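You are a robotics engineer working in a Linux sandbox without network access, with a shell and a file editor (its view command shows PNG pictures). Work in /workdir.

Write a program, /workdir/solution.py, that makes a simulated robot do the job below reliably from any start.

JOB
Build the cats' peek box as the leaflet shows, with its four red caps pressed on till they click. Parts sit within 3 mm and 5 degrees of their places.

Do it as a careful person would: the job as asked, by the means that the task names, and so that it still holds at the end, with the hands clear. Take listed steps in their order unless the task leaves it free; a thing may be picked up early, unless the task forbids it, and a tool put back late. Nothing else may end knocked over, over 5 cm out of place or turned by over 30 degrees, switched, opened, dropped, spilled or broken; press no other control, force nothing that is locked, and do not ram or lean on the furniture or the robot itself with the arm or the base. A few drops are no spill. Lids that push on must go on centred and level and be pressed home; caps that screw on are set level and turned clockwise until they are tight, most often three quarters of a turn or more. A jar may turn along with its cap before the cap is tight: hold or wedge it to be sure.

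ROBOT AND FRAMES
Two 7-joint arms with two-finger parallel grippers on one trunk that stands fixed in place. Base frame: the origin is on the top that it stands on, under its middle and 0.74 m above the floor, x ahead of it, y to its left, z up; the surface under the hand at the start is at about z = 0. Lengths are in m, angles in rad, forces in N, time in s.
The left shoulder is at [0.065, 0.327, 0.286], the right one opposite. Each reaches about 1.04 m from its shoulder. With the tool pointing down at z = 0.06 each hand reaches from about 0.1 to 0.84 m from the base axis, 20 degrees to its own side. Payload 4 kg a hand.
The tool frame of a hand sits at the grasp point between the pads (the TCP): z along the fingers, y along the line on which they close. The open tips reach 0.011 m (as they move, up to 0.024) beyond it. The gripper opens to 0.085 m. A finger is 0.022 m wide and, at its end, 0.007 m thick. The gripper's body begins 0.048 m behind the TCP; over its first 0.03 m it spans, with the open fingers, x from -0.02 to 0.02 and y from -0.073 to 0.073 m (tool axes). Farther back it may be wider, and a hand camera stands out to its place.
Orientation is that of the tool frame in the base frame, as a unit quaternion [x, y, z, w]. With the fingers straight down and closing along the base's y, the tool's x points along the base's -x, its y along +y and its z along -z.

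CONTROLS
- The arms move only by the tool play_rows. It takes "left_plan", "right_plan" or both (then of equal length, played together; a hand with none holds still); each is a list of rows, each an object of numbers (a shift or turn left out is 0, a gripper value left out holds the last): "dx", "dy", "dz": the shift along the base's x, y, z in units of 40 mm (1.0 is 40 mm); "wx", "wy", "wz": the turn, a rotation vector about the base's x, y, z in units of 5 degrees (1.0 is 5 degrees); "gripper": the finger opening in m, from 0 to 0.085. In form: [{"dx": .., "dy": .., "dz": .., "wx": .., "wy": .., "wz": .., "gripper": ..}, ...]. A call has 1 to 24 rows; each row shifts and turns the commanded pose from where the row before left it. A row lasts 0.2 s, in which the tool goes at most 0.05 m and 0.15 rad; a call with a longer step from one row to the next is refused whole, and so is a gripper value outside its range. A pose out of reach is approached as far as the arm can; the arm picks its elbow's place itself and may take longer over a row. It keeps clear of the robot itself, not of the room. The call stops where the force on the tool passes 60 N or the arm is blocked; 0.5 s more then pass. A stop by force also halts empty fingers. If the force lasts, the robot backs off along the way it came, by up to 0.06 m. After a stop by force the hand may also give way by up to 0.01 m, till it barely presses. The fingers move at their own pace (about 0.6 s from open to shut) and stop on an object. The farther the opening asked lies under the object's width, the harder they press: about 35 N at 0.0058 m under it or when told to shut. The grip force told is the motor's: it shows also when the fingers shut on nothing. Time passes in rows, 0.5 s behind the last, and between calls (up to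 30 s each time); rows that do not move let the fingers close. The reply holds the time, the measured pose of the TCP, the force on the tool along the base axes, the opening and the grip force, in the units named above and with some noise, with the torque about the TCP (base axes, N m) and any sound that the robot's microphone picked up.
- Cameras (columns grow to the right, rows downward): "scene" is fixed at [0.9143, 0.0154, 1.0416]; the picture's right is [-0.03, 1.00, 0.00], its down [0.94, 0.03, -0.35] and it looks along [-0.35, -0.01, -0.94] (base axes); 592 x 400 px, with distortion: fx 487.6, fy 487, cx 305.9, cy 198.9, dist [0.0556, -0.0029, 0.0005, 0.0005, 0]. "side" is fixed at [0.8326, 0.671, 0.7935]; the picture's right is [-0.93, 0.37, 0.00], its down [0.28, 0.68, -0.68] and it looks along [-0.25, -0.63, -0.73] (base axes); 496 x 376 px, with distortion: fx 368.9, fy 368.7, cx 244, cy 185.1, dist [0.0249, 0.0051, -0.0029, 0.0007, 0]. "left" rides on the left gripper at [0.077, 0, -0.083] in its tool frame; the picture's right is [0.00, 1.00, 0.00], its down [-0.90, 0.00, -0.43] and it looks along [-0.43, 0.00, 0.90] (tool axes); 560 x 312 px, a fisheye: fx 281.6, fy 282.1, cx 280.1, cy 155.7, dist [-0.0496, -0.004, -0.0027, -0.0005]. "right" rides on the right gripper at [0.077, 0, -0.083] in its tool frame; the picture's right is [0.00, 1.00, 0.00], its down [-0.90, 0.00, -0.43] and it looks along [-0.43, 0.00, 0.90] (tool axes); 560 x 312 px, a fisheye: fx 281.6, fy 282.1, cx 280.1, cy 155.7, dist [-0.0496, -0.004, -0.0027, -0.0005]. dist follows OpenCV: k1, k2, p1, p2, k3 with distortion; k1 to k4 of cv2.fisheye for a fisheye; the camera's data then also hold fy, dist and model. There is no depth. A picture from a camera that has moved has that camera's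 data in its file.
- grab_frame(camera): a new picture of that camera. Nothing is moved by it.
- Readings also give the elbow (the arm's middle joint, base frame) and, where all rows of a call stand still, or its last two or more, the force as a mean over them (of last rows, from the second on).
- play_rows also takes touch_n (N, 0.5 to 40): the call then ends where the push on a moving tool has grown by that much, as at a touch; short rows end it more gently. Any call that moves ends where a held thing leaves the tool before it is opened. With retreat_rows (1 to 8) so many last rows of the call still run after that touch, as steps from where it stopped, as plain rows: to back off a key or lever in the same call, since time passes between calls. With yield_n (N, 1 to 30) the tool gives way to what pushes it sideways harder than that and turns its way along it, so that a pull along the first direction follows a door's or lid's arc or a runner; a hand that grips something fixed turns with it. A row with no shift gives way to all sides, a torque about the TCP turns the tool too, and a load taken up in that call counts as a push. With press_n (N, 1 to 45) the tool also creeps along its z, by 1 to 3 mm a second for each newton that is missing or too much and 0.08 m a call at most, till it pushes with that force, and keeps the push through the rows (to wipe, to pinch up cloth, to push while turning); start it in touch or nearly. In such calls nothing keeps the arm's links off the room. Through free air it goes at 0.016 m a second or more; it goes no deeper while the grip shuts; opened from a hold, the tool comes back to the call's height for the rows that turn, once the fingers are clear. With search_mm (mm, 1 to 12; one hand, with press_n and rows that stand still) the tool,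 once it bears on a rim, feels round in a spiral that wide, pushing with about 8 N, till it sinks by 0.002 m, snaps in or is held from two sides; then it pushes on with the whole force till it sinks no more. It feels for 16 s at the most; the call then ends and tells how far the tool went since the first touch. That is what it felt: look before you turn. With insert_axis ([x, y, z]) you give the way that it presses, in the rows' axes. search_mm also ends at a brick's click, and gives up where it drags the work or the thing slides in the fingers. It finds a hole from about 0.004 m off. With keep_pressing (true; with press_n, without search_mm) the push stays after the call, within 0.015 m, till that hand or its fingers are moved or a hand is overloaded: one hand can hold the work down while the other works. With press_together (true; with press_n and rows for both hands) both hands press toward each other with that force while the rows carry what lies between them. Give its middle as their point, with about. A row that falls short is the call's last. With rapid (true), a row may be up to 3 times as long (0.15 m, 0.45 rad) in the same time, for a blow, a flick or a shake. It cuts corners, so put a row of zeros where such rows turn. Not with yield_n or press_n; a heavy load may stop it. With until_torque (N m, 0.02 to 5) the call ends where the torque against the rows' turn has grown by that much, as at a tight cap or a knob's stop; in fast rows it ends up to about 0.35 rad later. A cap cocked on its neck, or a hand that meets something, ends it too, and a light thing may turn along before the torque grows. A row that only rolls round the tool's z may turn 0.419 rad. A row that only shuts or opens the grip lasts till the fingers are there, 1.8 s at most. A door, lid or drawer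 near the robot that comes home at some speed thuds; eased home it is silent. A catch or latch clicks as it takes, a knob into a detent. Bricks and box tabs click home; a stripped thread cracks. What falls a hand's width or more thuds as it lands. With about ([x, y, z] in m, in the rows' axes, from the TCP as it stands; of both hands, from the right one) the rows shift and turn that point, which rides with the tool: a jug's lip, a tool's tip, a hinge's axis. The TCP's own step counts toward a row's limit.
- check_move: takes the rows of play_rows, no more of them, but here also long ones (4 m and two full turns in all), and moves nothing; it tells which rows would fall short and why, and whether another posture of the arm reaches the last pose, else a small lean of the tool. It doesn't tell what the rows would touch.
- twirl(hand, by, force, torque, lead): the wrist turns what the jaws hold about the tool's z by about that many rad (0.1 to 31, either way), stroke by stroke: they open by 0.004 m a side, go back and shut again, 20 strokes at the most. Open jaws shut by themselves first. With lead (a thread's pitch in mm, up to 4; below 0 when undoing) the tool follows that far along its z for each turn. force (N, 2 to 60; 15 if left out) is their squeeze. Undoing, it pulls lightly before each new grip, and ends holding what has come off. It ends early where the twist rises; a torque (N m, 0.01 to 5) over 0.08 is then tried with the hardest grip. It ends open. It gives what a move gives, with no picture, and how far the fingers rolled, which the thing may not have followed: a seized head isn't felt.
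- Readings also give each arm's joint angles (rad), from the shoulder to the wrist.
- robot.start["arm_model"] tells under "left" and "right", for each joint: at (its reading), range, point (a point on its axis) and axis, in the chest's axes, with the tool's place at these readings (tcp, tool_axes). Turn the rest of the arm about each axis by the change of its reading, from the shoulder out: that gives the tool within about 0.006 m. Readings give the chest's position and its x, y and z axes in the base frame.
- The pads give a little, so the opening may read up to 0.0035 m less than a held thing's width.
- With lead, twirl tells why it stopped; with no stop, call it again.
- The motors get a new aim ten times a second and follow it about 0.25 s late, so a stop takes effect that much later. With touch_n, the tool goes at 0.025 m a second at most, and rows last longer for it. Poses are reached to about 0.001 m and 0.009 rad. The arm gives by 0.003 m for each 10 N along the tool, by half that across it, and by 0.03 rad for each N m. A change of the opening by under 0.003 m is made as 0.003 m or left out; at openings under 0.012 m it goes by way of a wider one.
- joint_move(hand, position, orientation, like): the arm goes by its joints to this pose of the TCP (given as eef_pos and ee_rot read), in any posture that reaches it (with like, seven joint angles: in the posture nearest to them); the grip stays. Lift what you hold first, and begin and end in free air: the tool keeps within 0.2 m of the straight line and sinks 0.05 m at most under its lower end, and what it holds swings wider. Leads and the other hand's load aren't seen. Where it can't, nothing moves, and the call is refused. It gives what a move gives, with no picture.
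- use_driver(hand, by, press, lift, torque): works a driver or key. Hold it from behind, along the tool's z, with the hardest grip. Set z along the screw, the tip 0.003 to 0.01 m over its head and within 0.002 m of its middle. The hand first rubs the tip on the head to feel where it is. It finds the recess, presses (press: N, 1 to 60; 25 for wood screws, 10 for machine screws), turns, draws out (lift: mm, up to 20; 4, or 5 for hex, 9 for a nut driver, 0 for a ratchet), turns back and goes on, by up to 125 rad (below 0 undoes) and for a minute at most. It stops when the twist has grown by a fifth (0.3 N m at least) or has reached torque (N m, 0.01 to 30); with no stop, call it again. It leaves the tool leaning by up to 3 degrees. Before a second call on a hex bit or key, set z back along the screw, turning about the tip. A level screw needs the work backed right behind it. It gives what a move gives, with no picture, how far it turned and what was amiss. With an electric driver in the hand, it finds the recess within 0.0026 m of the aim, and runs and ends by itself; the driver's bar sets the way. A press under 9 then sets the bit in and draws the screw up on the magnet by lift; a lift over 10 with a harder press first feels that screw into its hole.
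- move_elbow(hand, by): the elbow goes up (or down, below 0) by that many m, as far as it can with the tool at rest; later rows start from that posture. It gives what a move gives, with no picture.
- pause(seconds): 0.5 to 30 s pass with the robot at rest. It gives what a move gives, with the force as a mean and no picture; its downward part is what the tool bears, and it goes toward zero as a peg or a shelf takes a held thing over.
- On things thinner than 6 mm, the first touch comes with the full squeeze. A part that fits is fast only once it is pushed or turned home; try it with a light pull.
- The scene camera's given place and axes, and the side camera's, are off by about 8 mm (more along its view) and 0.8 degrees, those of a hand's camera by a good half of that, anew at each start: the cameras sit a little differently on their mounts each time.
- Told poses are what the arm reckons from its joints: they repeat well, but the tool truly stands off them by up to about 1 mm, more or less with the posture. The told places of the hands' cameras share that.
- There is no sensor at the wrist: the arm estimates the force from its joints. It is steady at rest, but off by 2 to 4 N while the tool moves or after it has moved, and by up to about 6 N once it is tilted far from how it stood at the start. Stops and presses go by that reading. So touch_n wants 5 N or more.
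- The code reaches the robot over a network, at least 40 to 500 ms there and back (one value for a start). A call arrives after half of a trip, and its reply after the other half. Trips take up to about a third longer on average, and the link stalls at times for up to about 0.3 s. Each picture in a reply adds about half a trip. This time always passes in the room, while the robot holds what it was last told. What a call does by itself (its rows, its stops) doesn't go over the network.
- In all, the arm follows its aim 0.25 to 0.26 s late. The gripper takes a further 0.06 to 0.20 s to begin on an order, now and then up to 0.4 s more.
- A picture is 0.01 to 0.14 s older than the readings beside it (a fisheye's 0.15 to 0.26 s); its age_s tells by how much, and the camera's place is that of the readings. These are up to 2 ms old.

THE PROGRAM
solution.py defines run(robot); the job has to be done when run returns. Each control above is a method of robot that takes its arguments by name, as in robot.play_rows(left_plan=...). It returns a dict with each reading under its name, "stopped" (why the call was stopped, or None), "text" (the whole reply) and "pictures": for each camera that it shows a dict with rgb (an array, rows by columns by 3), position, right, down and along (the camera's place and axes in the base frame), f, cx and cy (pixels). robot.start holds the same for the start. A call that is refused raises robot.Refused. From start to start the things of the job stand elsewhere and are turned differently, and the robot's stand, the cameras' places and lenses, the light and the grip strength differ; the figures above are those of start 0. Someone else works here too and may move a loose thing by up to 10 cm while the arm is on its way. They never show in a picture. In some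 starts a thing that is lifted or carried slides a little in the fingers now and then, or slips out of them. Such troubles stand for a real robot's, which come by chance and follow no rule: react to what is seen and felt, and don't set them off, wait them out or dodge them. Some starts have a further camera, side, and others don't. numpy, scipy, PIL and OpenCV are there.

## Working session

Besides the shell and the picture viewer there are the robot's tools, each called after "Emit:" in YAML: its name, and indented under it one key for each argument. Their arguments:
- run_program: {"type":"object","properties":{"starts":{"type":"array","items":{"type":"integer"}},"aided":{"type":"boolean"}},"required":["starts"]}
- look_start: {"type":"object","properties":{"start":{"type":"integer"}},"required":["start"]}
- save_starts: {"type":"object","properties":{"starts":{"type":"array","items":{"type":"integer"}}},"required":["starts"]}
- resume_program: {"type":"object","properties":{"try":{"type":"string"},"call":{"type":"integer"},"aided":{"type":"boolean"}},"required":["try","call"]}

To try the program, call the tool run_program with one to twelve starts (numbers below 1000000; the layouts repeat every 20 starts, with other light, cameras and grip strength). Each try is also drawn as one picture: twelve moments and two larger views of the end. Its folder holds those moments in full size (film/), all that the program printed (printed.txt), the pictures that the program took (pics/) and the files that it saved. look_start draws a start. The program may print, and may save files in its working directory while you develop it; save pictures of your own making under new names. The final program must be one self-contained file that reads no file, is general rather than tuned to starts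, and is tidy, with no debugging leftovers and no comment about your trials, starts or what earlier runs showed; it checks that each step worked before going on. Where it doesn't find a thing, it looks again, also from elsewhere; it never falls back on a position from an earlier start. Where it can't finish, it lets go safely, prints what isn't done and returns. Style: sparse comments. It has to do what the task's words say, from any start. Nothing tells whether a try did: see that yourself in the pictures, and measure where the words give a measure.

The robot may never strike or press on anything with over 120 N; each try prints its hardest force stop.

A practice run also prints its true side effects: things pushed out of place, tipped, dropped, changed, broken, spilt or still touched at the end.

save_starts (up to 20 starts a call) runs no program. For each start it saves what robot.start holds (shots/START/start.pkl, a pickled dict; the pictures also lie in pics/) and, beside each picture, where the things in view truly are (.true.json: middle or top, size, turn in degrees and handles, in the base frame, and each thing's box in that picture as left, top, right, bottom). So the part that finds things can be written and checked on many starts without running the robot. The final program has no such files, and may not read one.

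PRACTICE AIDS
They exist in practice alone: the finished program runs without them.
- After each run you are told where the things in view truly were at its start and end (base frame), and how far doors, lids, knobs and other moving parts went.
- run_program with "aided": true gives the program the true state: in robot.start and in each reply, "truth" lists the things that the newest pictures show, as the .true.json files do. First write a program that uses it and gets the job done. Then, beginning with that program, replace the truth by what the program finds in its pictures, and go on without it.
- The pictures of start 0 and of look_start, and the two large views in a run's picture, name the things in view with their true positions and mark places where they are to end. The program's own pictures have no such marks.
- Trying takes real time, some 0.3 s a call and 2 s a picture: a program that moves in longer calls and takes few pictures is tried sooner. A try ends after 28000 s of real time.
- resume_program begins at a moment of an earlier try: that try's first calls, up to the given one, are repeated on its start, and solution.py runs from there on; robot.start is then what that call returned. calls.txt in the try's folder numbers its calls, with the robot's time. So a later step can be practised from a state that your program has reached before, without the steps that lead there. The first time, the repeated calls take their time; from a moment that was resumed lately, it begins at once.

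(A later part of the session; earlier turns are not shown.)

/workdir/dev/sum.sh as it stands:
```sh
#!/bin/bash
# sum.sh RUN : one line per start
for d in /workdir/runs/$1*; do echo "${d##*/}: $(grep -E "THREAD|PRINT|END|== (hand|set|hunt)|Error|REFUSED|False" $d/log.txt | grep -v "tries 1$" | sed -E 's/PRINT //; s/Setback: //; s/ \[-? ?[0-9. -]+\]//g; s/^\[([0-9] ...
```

Emit:
run_program:
  starts: [300,301,302,303,304,305,306,307,308,309]
  aided: true

```text
start 300: the program ran to its end; ended at 1396 s after 858 calls; force stops 0; side effects: none; picture: runs/027_start300/film.png
truly, at the start (base frame, m): corner post middle [0.635, -0.305, 0.053], turned 180.0 degrees; corner post middle [0.635, -0.239, 0.053], turned 90.0 degrees; corner post middle [0.612, -0.367, 0.042], turned -70.0 degrees; corner post middle [0.635, -0.107, 0.053], turned 180.0 degrees; long wall middle [0.455, 0.355, 0.038], turned 90.0 degrees; short wall middle [0.555, 0.355, 0.039], turned 90.0 degrees; long wall middle [0.405, 0.355, 0.038], turned 90.0 degrees; short wall middle [0.505, 0.355, 0.039], turned 90.0 degrees; long divider middle [0.655, 0.355, 0.04], turned 90.0 degrees; short divider middle [0.605, 0.355, 0.041], turned 90.0 degrees; peek box lid middle [0.465, -0.205, 0.033], turned 90.0 degrees; post cap middle [0.648, -0.01, 0.02], turned 90.0 degrees; post cap middle [0.648, 0.05, 0.02], turned 90.0 degrees; post cap middle [0.648, 0.11, 0.02], turned 90.0 degrees; post cap middle [0.648, 0.17, 0.02], turned 90.0 degrees; peek box leaflet middle [0.178, 0.045, 0.133], turned 88.0 degrees
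truly, at the end (base frame, m): corner post middle [0.568, 0.177, 0.057], turned -180.0 degrees; corner post middle [0.434, 0.177, 0.057], turned -91.0 degrees; corner post middle [0.434, -0.017, 0.057], turned 0.0 degrees; corner post middle [0.568, -0.017, 0.057], turned 90.0 degrees; long wall middle [0.434, 0.08, 0.054], turned -90.0 degrees; short wall middle [0.501, -0.017, 0.055], turned 180.0 degrees; long wall middle [0.568, 0.08, 0.054], turned -90.0 degrees; short wall middle [0.501, 0.176, 0.055], turned -180.0 degrees; long divider middle [0.501, 0.08, 0.052], turned -90.0 degrees; short divider middle [0.501, 0.08, 0.053], turned 180.0 degrees; peek box lid middle [0.501, 0.08, 0.099], turned 90.0 degrees; post cap middle [0.434, -0.017, 0.1], turned -150.0 degrees; post cap middle [0.568, -0.017, 0.1], turned 19.0 degrees; post cap middle [0.434, 0.177, 0.1], turned -163.0 degrees; post cap middle [0.568, 0.177, 0.1], turned -169.0 degrees; tea towel middle [0.75, -0.702, 0.142], its own corners [[0.917, -0.815, 0.14], [0.915, -0.811, 0.142], [0.908, -0.812, 0.143], [0.904, -0.812, 0.146]], 27% lying open

start 301: the program ran to its end; ended at 1576 s after 758 calls; force stops 0; side effects: none; picture: runs/027_start301/film.png
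truly, at the start (base frame, m): corner post middle [0.628, -0.369, 0.042], turned 157.0 degrees; corner post middle [0.595, -0.404, 0.013], turned -159.0 degrees; corner post middle [0.524, -0.404, 0.013], turned 165.0 degrees; corner post middle [0.635, -0.107, 0.053], turned -180.0 degrees; long wall middle [0.455, 0.355, 0.038], turned 90.0 degrees; short wall middle [0.555, 0.355, 0.039], turned 90.0 degrees; long wall middle [0.405, 0.355, 0.038], turned 90.0 degrees; short wall middle [0.505, 0.355, 0.039], turned 90.0 degrees; long divider middle [0.655, 0.355, 0.04], turned 90.0 degrees; short divider middle [0.605, 0.355, 0.041], turned 90.0 degrees; peek box lid middle [0.465, -0.205, 0.033], turned 90.0 degrees; post cap middle [0.648, -0.01, 0.02], turned 90.0 degrees; post cap middle [0.686, -0.125, 0.02], turned 55.0 degrees; post cap middle [0.648, 0.11, 0.02], turned 90.0 degrees; post cap middle [0.691, 0.082, 0.02], turned 68.0 degrees; peek box floor middle [0.5, 0.08, 0.018], turned 90.0 degrees
truly, at the end (base frame, m): corner post middle [0.433, -0.016, 0.057], turned 0.0 degrees; corner post middle [0.568, 0.178, 0.057], turned 180.0 degrees; corner post middle [0.567, -0.017, 0.057], turned 88.0 degrees; corner post middle [0.434, 0.178, 0.057], turned -90.0 degrees; long wall middle [0.568, 0.081, 0.054], turned -90.0 degrees; short wall middle [0.501, 0.178, 0.055], turned 180.0 degrees; long wall middle [0.434, 0.081, 0.054], turned 90.0 degrees; short wall middle [0.501, -0.016, 0.055], turned 0.0 degrees; long divider middle [0.501, 0.081, 0.052], turned 90.0 degrees; short divider middle [0.501, 0.081, 0.053], turned 180.0 degrees; peek box lid middle [0.5, 0.081, 0.099], turned -90.0 degrees; post cap middle [0.433, -0.016, 0.1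], turned 71.0 degrees; post cap middle [0.567, -0.017, 0.1], turned -59.0 degrees; post cap middle [0.568, 0.178, 0.1], turned 159.0 degrees; post cap middle [0.434, 0.178, 0.1], turned -124.0 degrees; tea towel middle [0.75, -0.701, 0.142], its own corners [[0.917, -0.815, 0.14], [0.915, -0.811, 0.142], [0.909, -0.812, 0.143], [0.904, -0.812, 0.146]], 27% lying open

start 302: the program ran to its end; ended at 1465 s after 795 calls; force stops 0; side effects: none; picture: runs/027_start302/film.png
truly, at the start (base frame, m): corner post middle [0.635, -0.305, 0.053], turned -180.0 degrees; corner post middle [0.635, -0.239, 0.053], turned 90.0 degrees; corner post middle [0.635, -0.173, 0.053], turned 0.0 degrees; corner post middle [0.635, -0.107, 0.053], turned -180.0 degrees; long wall middle [0.455, 0.355, 0.038], turned 90.0 degrees; short wall middle [0.555, 0.355, 0.039], turned 90.0 degrees; long wall middle [0.405, 0.355, 0.038], turned 90.0 degrees; short wall middle [0.505, 0.355, 0.039], turned 90.0 degrees; long divider middle [0.655, 0.355, 0.04], turned 90.0 degrees; short divider middle [0.605, 0.355, 0.041], turned 90.0 degrees; peek box lid middle [0.465, -0.205, 0.033], turned 90.0 degrees; post cap middle [0.711, -0.124, 0.015], turned -93.0 degrees; post cap middle [0.648, 0.05, 0.02], turned 90.0 degrees; post cap middle [0.648, 0.11, 0.02], turned 90.0 degrees; post cap middle [0.712, 0.343, 0.014], turned 132.0 degrees; peek box floor middle [0.5, 0.08, 0.018], turned 90.0 degrees
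truly, at the end (base frame, m): corner post middle [0.434, -0.016, 0.057], turned 1.0 degrees; corner post middle [0.567, 0.179, 0.057], turned -180.0 degrees; corner post middle [0.569, -0.015, 0.057], turned 90.0 degrees; corner post middle [0.433, 0.178, 0.057], turned -89.0 degrees; long wall middle [0.568, 0.082, 0.054], turned -89.0 degrees; short wall middle [0.5, 0.179, 0.055], turned -179.0 degrees; long wall middle [0.434, 0.081, 0.054], turned -90.0 degrees; short wall middle [0.502, -0.015, 0.055], turned 0.0 degrees; long divider middle [0.501, 0.082, 0.052], turned 91.0 degrees; short divider middle [0.501, 0.081, 0.053], turned -179.0 degrees; peek box lid middle [0.5, 0.082, 0.099], turned 91.0 degrees; post cap middle [0.434, -0.016, 0.1], turned 3.0 degrees; post cap middle [0.569, -0.015, 0.1], turned 94.0 degrees; post cap middle [0.433, 0.178, 0.1], turned 104.0 degrees; post cap middle [0.567, 0.179, 0.1], turned -128.0 degrees; tea towel middle [0.75, -0.701, 0.142], its own corners [[0.917, -0.815, 0.14], [0.915, -0.811, 0.142], [0.909, -0.812, 0.143], [0.904, -0.812, 0.146]], 27% lying open

start 303: the program ran to its end; ended at 1288 s after 753 calls; force stops 0; side effects: none; picture: runs/027_start303/film.png
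truly, at the start (base frame, m): corner post middle [0.613, -0.47, 0.042], turned 134.0 degrees; corner post middle [0.679, -0.439, 0.052], turned -148.0 degrees; corner post middle [0.635, -0.273, 0.053], turned 0.0 degrees; corner post middle [0.677, -0.22, 0.052], turned 134.0 degrees; long wall middle [0.455, 0.255, 0.038], turned 90.0 degrees; short wall middle [0.555, 0.255, 0.039], turned 90.0 degrees; long wall middle [0.405, 0.255, 0.038], turned 90.0 degrees; short wall middle [0.505, 0.255, 0.039], turned 90.0 degrees; long divider middle [0.655, 0.255, 0.04], turned 90.0 degrees; short divider middle [0.605, 0.255, 0.041], turned 90.0 degrees; peek box lid middle [0.465, -0.305, 0.033], turned 90.0 degrees; post cap middle [0.648, -0.11, 0.02], turned 90.0 degrees; post cap middle [0.713, -0.028, 0.014], turned 26.0 degrees; post cap middle [0.526, 0.124, 0.02], turned -84.0 degrees; post cap middle [0.648, 0.07, 0.02], turned 90.0 degrees; peek box leaflet middle [0.227, 0.073, 0.133], turned 91.0 degrees
truly, at the end (base frame, m): corner post middle [0.568, -0.117, 0.057], turned 90.0 degrees; corner post middle [0.568, 0.077, 0.057], turned -180.0 degrees; corner post middle [0.434, -0.117, 0.057], turned 0.0 degrees; corner post middle [0.434, 0.077, 0.057], turned -90.0 degrees; long wall middle [0.568, -0.02, 0.054], turned -90.0 degrees; short wall middle [0.501, 0.077, 0.055], turned 0.0 degrees; long wall middle [0.434, -0.02, 0.054], turned -90.0 degrees; short wall middle [0.5, -0.117, 0.055], turned 0.0 degrees; long divider middle [0.5, -0.02, 0.052], turned -90.0 degrees; short divider middle [0.5, -0.02, 0.053], turned -180.0 degrees; peek box lid middle [0.5, -0.02, 0.099], turned 90.0 degrees; post cap middle [0.434, -0.117, 0.1],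 turned -177.0 degrees; post cap middle [0.568, -0.117, 0.1], turned -84.0 degrees; post cap middle [0.568, 0.077, 0.1], turned -73.0 degrees; post cap middle [0.434, 0.077, 0.1], turned 74.0 degrees

start 304: the program ran to its end; ended at 1351 s after 794 calls; force stops 0; side effects: none; picture: runs/027_start304/film.png
truly, at the start (base frame, m): corner post middle [0.543, -0.404, 0.013], turned 161.0 degrees; corner post middle [0.635, -0.239, 0.053], turned 90.0 degrees; corner post middle [0.635, -0.173, 0.053], turned 0.0 degrees; corner post middle [0.635, -0.107, 0.053], turned 180.0 degrees; long wall middle [0.455, 0.355, 0.038], turned 90.0 degrees; short wall middle [0.555, 0.355, 0.039], turned 90.0 degrees; long wall middle [0.405, 0.355, 0.038], turned 90.0 degrees; short wall middle [0.505, 0.355, 0.039], turned 90.0 degrees; long divider middle [0.655, 0.355, 0.04], turned 90.0 degrees; short divider middle [0.605, 0.355, 0.041], turned 90.0 degrees; peek box lid middle [0.465, -0.205, 0.033], turned 90.0 degrees; post cap middle [0.648, -0.01, 0.02], turned 90.0 degrees; post cap middle [0.633, 0.072, 0.02], turned -89.0 degrees; post cap middle [0.648, 0.11, 0.02], turned 90.0 degrees; post cap middle [0.648, 0.17, 0.02], turned 90.0 degrees; peek box floor middle [0.5, 0.08, 0.018], turned 90.0 degrees
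truly, at the end (base frame, m): corner post middle [0.567, 0.177, 0.057], turned -180.0 degrees; corner post middle [0.434, 0.177, 0.057], turned -90.0 degrees; corner post middle [0.434, -0.017, 0.057], turned 0.0 degrees; corner post middle [0.568, -0.017, 0.057], turned 90.0 degrees; long wall middle [0.433, 0.079, 0.054], turned -90.0 degrees; short wall middle [0.501, -0.018, 0.055], turned -180.0 degrees; long wall middle [0.568, 0.08, 0.054], turned -90.0 degrees; short wall middle [0.5, 0.177, 0.055], turned -180.0 degrees; long divider middle [0.5, 0.079, 0.052], turned 90.0 degrees; short divider middle [0.5, 0.079, 0.053], turned -180.0 degrees; peek box lid middle [0.5, 0.08, 0.099], turned -90.0 degrees; post cap middle [0.568, -0.017, 0.1], turned -15.0 degrees; post cap middle [0.434, 0.177, 0.1], turned 173.0 degrees; post cap middle [0.567, 0.177, 0.1], turned 32.0 degrees; post cap middle [0.434, -0.017, 0.1], turned -12.0 degrees; tea towel middle [0.75, -0.702, 0.142], its own corners [[0.917, -0.815, 0.14], [0.915, -0.811, 0.142], [0.908, -0.812, 0.143], [0.904, -0.812, 0.146]], 27% lying open

start 305: the program ran to its end; ended at 1402 s after 786 calls; force stops 0; side effects: none; picture: runs/027_start305/film.png
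truly, at the start (base frame, m): corner post middle [0.572, -0.519, 0.013], turned 164.0 degrees; corner post middle [0.635, -0.339, 0.053], turned 90.0 degrees; corner post middle [0.635, -0.273, 0.053], turned 0.0 degrees; corner post middle [0.593, -0.221, 0.052], turned -97.0 degrees; long wall middle [0.455, 0.255, 0.038], turned 90.0 degrees; short wall middle [0.555, 0.255, 0.039], turned 90.0 degrees; long wall middle [0.405, 0.255, 0.038], turned 90.0 degrees; short wall middle [0.505, 0.255, 0.039], turned 90.0 degrees; long divider middle [0.655, 0.255, 0.04], turned 90.0 degrees; short divider middle [0.605, 0.255, 0.041], turned 90.0 degrees; peek box lid middle [0.465, -0.305, 0.033], turned 90.0 degrees; post cap middle [0.648, -0.11, 0.02], turned 90.0 degrees; post cap middle [0.502, 0.147, 0.02], turned -112.0 degrees; post cap middle [0.648, 0.01, 0.02], turned 90.0 degrees; post cap middle [0.648, 0.07, 0.02], turned 90.0 degrees; peek box leaflet middle [0.186, 0.037, 0.133], turned 84.0 degrees
truly, at the end (base frame, m): corner post middle [0.568, 0.077, 0.057], turned -180.0 degrees; corner post middle [0.568, -0.117, 0.057], turned 90.0 degrees; corner post middle [0.434, -0.117, 0.057], turned 0.0 degrees; corner post middle [0.434, 0.076, 0.057], turned -90.0 degrees; long wall middle [0.568, -0.02, 0.054], turned -90.0 degrees; short wall middle [0.501, -0.118, 0.055], turned 0.0 degrees; long wall middle [0.434, -0.021, 0.054], turned -90.0 degrees; short wall middle [0.501, 0.076, 0.055], turned -180.0 degrees; long divider middle [0.501, -0.02, 0.052], turned -90.0 degrees; short divider middle [0.501, -0.02, 0.053], turned -180.0 degrees; peek box lid middle [0.501, -0.02, 0.099], turned 90.0 degrees; post cap middle [0.568, -0.117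, 0.1], turned 14.0 degrees; post cap middle [0.568, 0.077, 0.1], turned 157.0 degrees; post cap middle [0.434, 0.076, 0.1], turned 123.0 degrees; post cap middle [0.434, -0.117, 0.1], turned 104.0 degrees

start 306: the program ran to its end; ended at 1554 s after 802 calls; force stops 0; side effects: none; picture: runs/027_start306/film.png
truly, at the start (base frame, m): corner post middle [0.582, -0.325, 0.042], turned -102.0 degrees; corner post middle [0.693, -0.374, 0.013], turned -174.0 degrees; corner post middle [0.645, -0.37, 0.013], turned -172.0 degrees; corner post middle [0.635, -0.057, 0.053], turned -180.0 degrees; long wall middle [0.455, 0.405, 0.038], turned 90.0 degrees; short wall middle [0.555, 0.405, 0.039], turned 90.0 degrees; long wall middle [0.405, 0.405, 0.038], turned 90.0 degrees; short wall middle [0.505, 0.405, 0.039], turned 90.0 degrees; long divider middle [0.655, 0.405, 0.04], turned 90.0 degrees; short divider middle [0.605, 0.405, 0.041], turned 90.0 degrees; peek box lid middle [0.465, -0.155, 0.033], turned 90.0 degrees; post cap middle [0.648, 0.04, 0.02], turned 90.0 degrees; post cap middle [0.693, 0.138, 0.02], turned -175.0 degrees; post cap middle [0.648, 0.16, 0.02], turned 90.0 degrees; post cap middle [0.713, 0.177, 0.014], turned 2.0 degrees; peek box leaflet middle [0.207, 0.052, 0.133], turned 95.0 degrees
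truly, at the end (base frame, m): corner post middle [0.433, 0.033, 0.057], turned 0.0 degrees; corner post middle [0.568, 0.227, 0.057], turned -180.0 degrees; corner post middle [0.434, 0.226, 0.057], turned -90.0 degrees; corner post middle [0.568, 0.033, 0.057], turned 90.0 degrees; long wall middle [0.434, 0.129, 0.054], turned 90.0 degrees; short wall middle [0.501, 0.033, 0.055], turned -180.0 degrees; long wall middle [0.568, 0.13, 0.054], turned -90.0 degrees; short wall middle [0.501, 0.227, 0.055], turned 0.0 degrees; long divider middle [0.501, 0.13, 0.052], turned -90.0 degrees; short divider middle [0.501, 0.129, 0.053], turned 0.0 degrees; peek box lid middle [0.501, 0.13, 0.099], turned -90.0 degrees; post cap middle [0.433, 0.033, 0.1], turned 122.0 degrees; post cap middle [0.568, 0.033, 0.1], turned -43.0 degrees; post cap middle [0.568, 0.227, 0.1], turned 89.0 degrees; post cap middle [0.434, 0.226, 0.1], turned -75.0 degrees; tea towel middle [0.75, -0.651, 0.142], its own corners [[0.917, -0.765, 0.14], [0.915, -0.761, 0.142], [0.909, -0.762, 0.143], [0.904, -0.762, 0.146]], 27% lying open

start 307: the program ran to its end; ended at 1233 s after 724 calls; force stops 0; side effects: none; picture: runs/027_start307/film.png
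truly, at the start (base frame, m): corner post middle [0.635, -0.405, 0.053], turned 180.0 degrees; corner post middle [0.655, -0.465, 0.042], turned -95.0 degrees; corner post middle [0.635, -0.273, 0.053], turned 0.0 degrees; corner post middle [0.635, -0.207, 0.053], turned 180.0 degrees; long wall middle [0.455, 0.255, 0.038], turned 90.0 degrees; short wall middle [0.555, 0.255, 0.039], turned 90.0 degrees; long wall middle [0.405, 0.255, 0.038], turned 90.0 degrees; short wall middle [0.505, 0.255, 0.039], turned 90.0 degrees; long divider middle [0.655, 0.255, 0.04], turned 90.0 degrees; short divider middle [0.605, 0.255, 0.041], turned 90.0 degrees; peek box lid middle [0.465, -0.305, 0.033], turned 90.0 degrees; post cap middle [0.648, -0.11, 0.02], turned 90.0 degrees; post cap middle [0.681, -0.023, 0.02], turned -179.0 degrees; post cap middle [0.587, -0.23, 0.02], turned 115.0 degrees; post cap middle [0.648, 0.07, 0.02], turned 90.0 degrees; peek box floor middle [0.5, -0.02, 0.018], turned 90.0 degrees
truly, at the end (base frame, m): corner post middle [0.435, -0.119, 0.057], turned 0.0 degrees; corner post middle [0.568, -0.118, 0.057], turned 90.0 degrees; corner post middle [0.567, 0.076, 0.057], turned -179.0 degrees; corner post middle [0.433, 0.076, 0.057], turned -90.0 degrees; long wall middle [0.568, -0.021, 0.054], turned 90.0 degrees; short wall middle [0.5, 0.076, 0.055], turned 1.0 degrees; long wall middle [0.434, -0.022, 0.054], turned 91.0 degrees; short wall middle [0.502, -0.118, 0.055], turned -179.0 degrees; long divider middle [0.5, -0.022, 0.052], turned -90.0 degrees; short divider middle [0.5, -0.021, 0.053], turned -180.0 degrees; peek box lid middle [0.5, -0.021, 0.099], turned -90.0 degrees; post cap middle [0.435, -0.119,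 0.1], turned 9.0 degrees; post cap middle [0.567, 0.076, 0.1], turned 150.0 degrees; post cap middle [0.568, -0.118, 0.1], turned 122.0 degrees; post cap middle [0.433, 0.076, 0.1], turned -177.0 degrees

start 308: the program ran to its end; ended at 1414 s after 744 calls; force stops 0; side effects: none; picture: runs/027_start308/film.png
truly, at the start (base frame, m): corner post middle [0.568, -0.406, 0.013], turned -16.0 degrees; corner post middle [0.628, -0.371, 0.042], turned 86.0 degrees; corner post middle [0.635, -0.173, 0.053], turned 0.0 degrees; corner post middle [0.635, -0.107, 0.053], turned 180.0 degrees; long wall middle [0.455, 0.355, 0.038], turned 90.0 degrees; short wall middle [0.555, 0.355, 0.039], turned 90.0 degrees; long wall middle [0.405, 0.355, 0.038], turned 90.0 degrees; short wall middle [0.505, 0.355, 0.039], turned 90.0 degrees; long divider middle [0.655, 0.355, 0.04], turned 90.0 degrees; short divider middle [0.605, 0.355, 0.041], turned 90.0 degrees; peek box lid middle [0.465, -0.205, 0.033], turned 90.0 degrees; post cap middle [0.49, 0.264, 0.02], turned -93.0 degrees; post cap middle [0.648, 0.05, 0.02], turned 90.0 degrees; post cap middle [0.648, 0.11, 0.02], turned 90.0 degrees; post cap middle [0.648, 0.17, 0.02], turned 90.0 degrees; peek box floor middle [0.5, 0.08, 0.018], turned 90.0 degrees
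truly, at the end (base frame, m): corner post middle [0.568, 0.176, 0.057], turned 180.0 degrees; corner post middle [0.568, -0.018, 0.057], turned 90.0 degrees; corner post middle [0.434, -0.018, 0.057], turned 0.0 degrees; corner post middle [0.434, 0.176, 0.057], turned -90.0 degrees; long wall middle [0.568, 0.079, 0.054], turned 90.0 degrees; short wall middle [0.501, 0.177, 0.055], turned 180.0 degrees; long wall middle [0.434, 0.08, 0.054], turned 90.0 degrees; short wall middle [0.501, -0.018, 0.055], turned -180.0 degrees; long divider middle [0.501, 0.079, 0.052], turned -90.0 degrees; short divider middle [0.501, 0.079, 0.053], turned 180.0 degrees; peek box lid middle [0.501, 0.079, 0.099], turned 90.0 degrees; post cap middle [0.568, 0.176, 0.1], turned -17.0 degrees; post cap middle [0.434, -0.018, 0.1], turned -74.0 degrees; post cap middle [0.434, 0.176, 0.1], turned 77.0 degrees; post cap middle [0.568, -0.018, 0.1], turned 96.0 degrees; tea towel middle [0.75, -0.702, 0.142], its own corners [[0.917, -0.815, 0.14], [0.915, -0.811, 0.142], [0.908, -0.812, 0.143], [0.904, -0.812, 0.146]], 27% lying open

start 309: the program ran to its end; ended at 4426 s after 2228 calls; force stops 0; side effects: none; picture: runs/027_start309/film.png
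truly, at the start (base frame, m): corner post middle [0.635, -0.405, 0.053], turned 180.0 degrees; corner post middle [0.616, -0.467, 0.042], turned 11.0 degrees; corner post middle [0.561, -0.473, 0.042], turned -44.0 degrees; corner post middle [0.635, -0.207, 0.053], turned 180.0 degrees; long wall middle [0.455, 0.255, 0.038], turned 90.0 degrees; short wall middle [0.555, 0.255, 0.039], turned 90.0 degrees; long wall middle [0.405, 0.255, 0.038], turned 90.0 degrees; short wall middle [0.505, 0.255, 0.039], turned 90.0 degrees; long divider middle [0.655, 0.255, 0.04], turned 90.0 degrees; short divider middle [0.605, 0.255, 0.041], turned 90.0 degrees; peek box lid middle [0.465, -0.305, 0.033], turned 90.0 degrees; post cap middle [0.648, -0.11, 0.02], turned 90.0 degrees; post cap middle [0.626, -0.031, 0.02], turned 6.0 degrees; post cap middle [0.733, 0.213, 0.01], turned -157.0 degrees; post cap middle [0.712, 0.185, 0.014], turned 142.0 degrees; peek box leaflet middle [0.207, 0.063, 0.133], turned 88.0 degrees
truly, at the end (base frame, m): corner post middle [0.567, 0.075, 0.057], turned -179.0 degrees; corner post middle [0.57, -0.119, 0.057], turned 91.0 degrees; corner post middle [0.433, 0.072, 0.057], turned -89.0 degrees; corner post middle [0.436, -0.121, 0.057], turned 1.0 degrees; long wall middle [0.435, -0.024, 0.054], turned 91.0 degrees; short wall middle [0.503, -0.12, 0.055], turned 1.0 degrees; long wall middle [0.569, -0.022, 0.054], turned 91.0 degrees; short wall middle [0.5, 0.074, 0.055], turned -179.0 degrees; long divider middle [0.502, -0.023, 0.052], turned -89.0 degrees; short divider middle [0.502, -0.023, 0.053], turned -179.0 degrees; peek box lid middle [0.501, -0.023, 0.099], turned 91.0 degrees; post cap middle [0.433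, 0.072, 0.1], turned 104.0 degrees; post cap middle [0.436, -0.121, 0.1], turned -82.0 degrees; post cap middle [0.734, 0.213, 0.01], turned -153.0 degrees; post cap middle [0.567, 0.075, 0.1], turned 57.0 degrees
```

```bash
cd /workdir && dev/sum.sh 027 45 | cut -c1-2600
```

```text
027_start300: 94 lost a long divider|113 == hunt long divider #15|305 lost a post|319 == hunt post #61|373 == hand_over  #70|598 THREAD short wall 58 tries 2|651 THREAD short wall 58 tries 2|858 The peek box is built.|858 END cpu 278 MB 338|
027_start301: 253 == hand_over  #48|304 == hand_over  #58|758 The peek box is built.|758 END cpu 221 MB 331|
027_start302: 78 == hunt cap #10|795 The peek box is built.|795 END cpu 285 MB 339|
027_start303: 315 THREAD post 12 tries 2|426 THREAD long wall 58 tries 2|753 The peek box is built.|753 END cpu 281 MB 337|
027_start304: 286 == hand_over  #55|681 lost a cap|695 == hunt cap #152|794 The peek box is built.|794 END cpu 247 MB 338|
027_start305: 286 == hand_over  #57|561 lost a lid|575 == hunt lid #138|786 The peek box is built.|786 END cpu 255 MB 346|
027_start306: 244 == hand_over  #48|295 == hand_over  #58|299 REFUSED joint_move it found no way there; nothing moved|299 a move was refused: it found no way there; nothing moved|299 == set_down  #59|344 == hand_over  #70|579 THREAD short wall 58 tries 2|801 The peek box is built.|801 END cpu 232 MB 331|
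027_start307: 724 The peek box is built.|724 END cpu 219 MB 337|
027_start308: 165 THREAD short divider 4 tries 2|294 == hand_over  #56|744 The peek box is built.|744 END cpu 224 MB 345|
027_start309: 78 == hunt cap #10|751 == hunt cap #157|835 no cap is to be found|849 == hunt cap #170|932 no cap is to be found|948 == hunt cap #183|1031 no cap is to be found|1045 == hunt cap #196|1128 no cap is to be found|1144 == hunt cap #209|1232 no cap is to be found|1246 == hunt cap #222|1329 no cap is to be found|1345 == hunt cap #235|1433 no cap is to be found|1447 == hunt cap #248|1530 no cap is to be found|1546 == hunt cap #261|1629 no cap is to be found|1643 == hunt cap #274|1726 no cap is to be found|1742 == hunt cap #287|1830 no cap is to be found|1844 == hunt cap #300|1927 no cap is to be found|1943 == hunt cap #313|2026 no cap is to be found|2040 == hunt cap #326|2123 no cap is to be found|2139 == hunt cap #339|2222 no cap is to be found|2228 Not done: 1 x cap to fit|2228 END cpu 911 MB 337|
```

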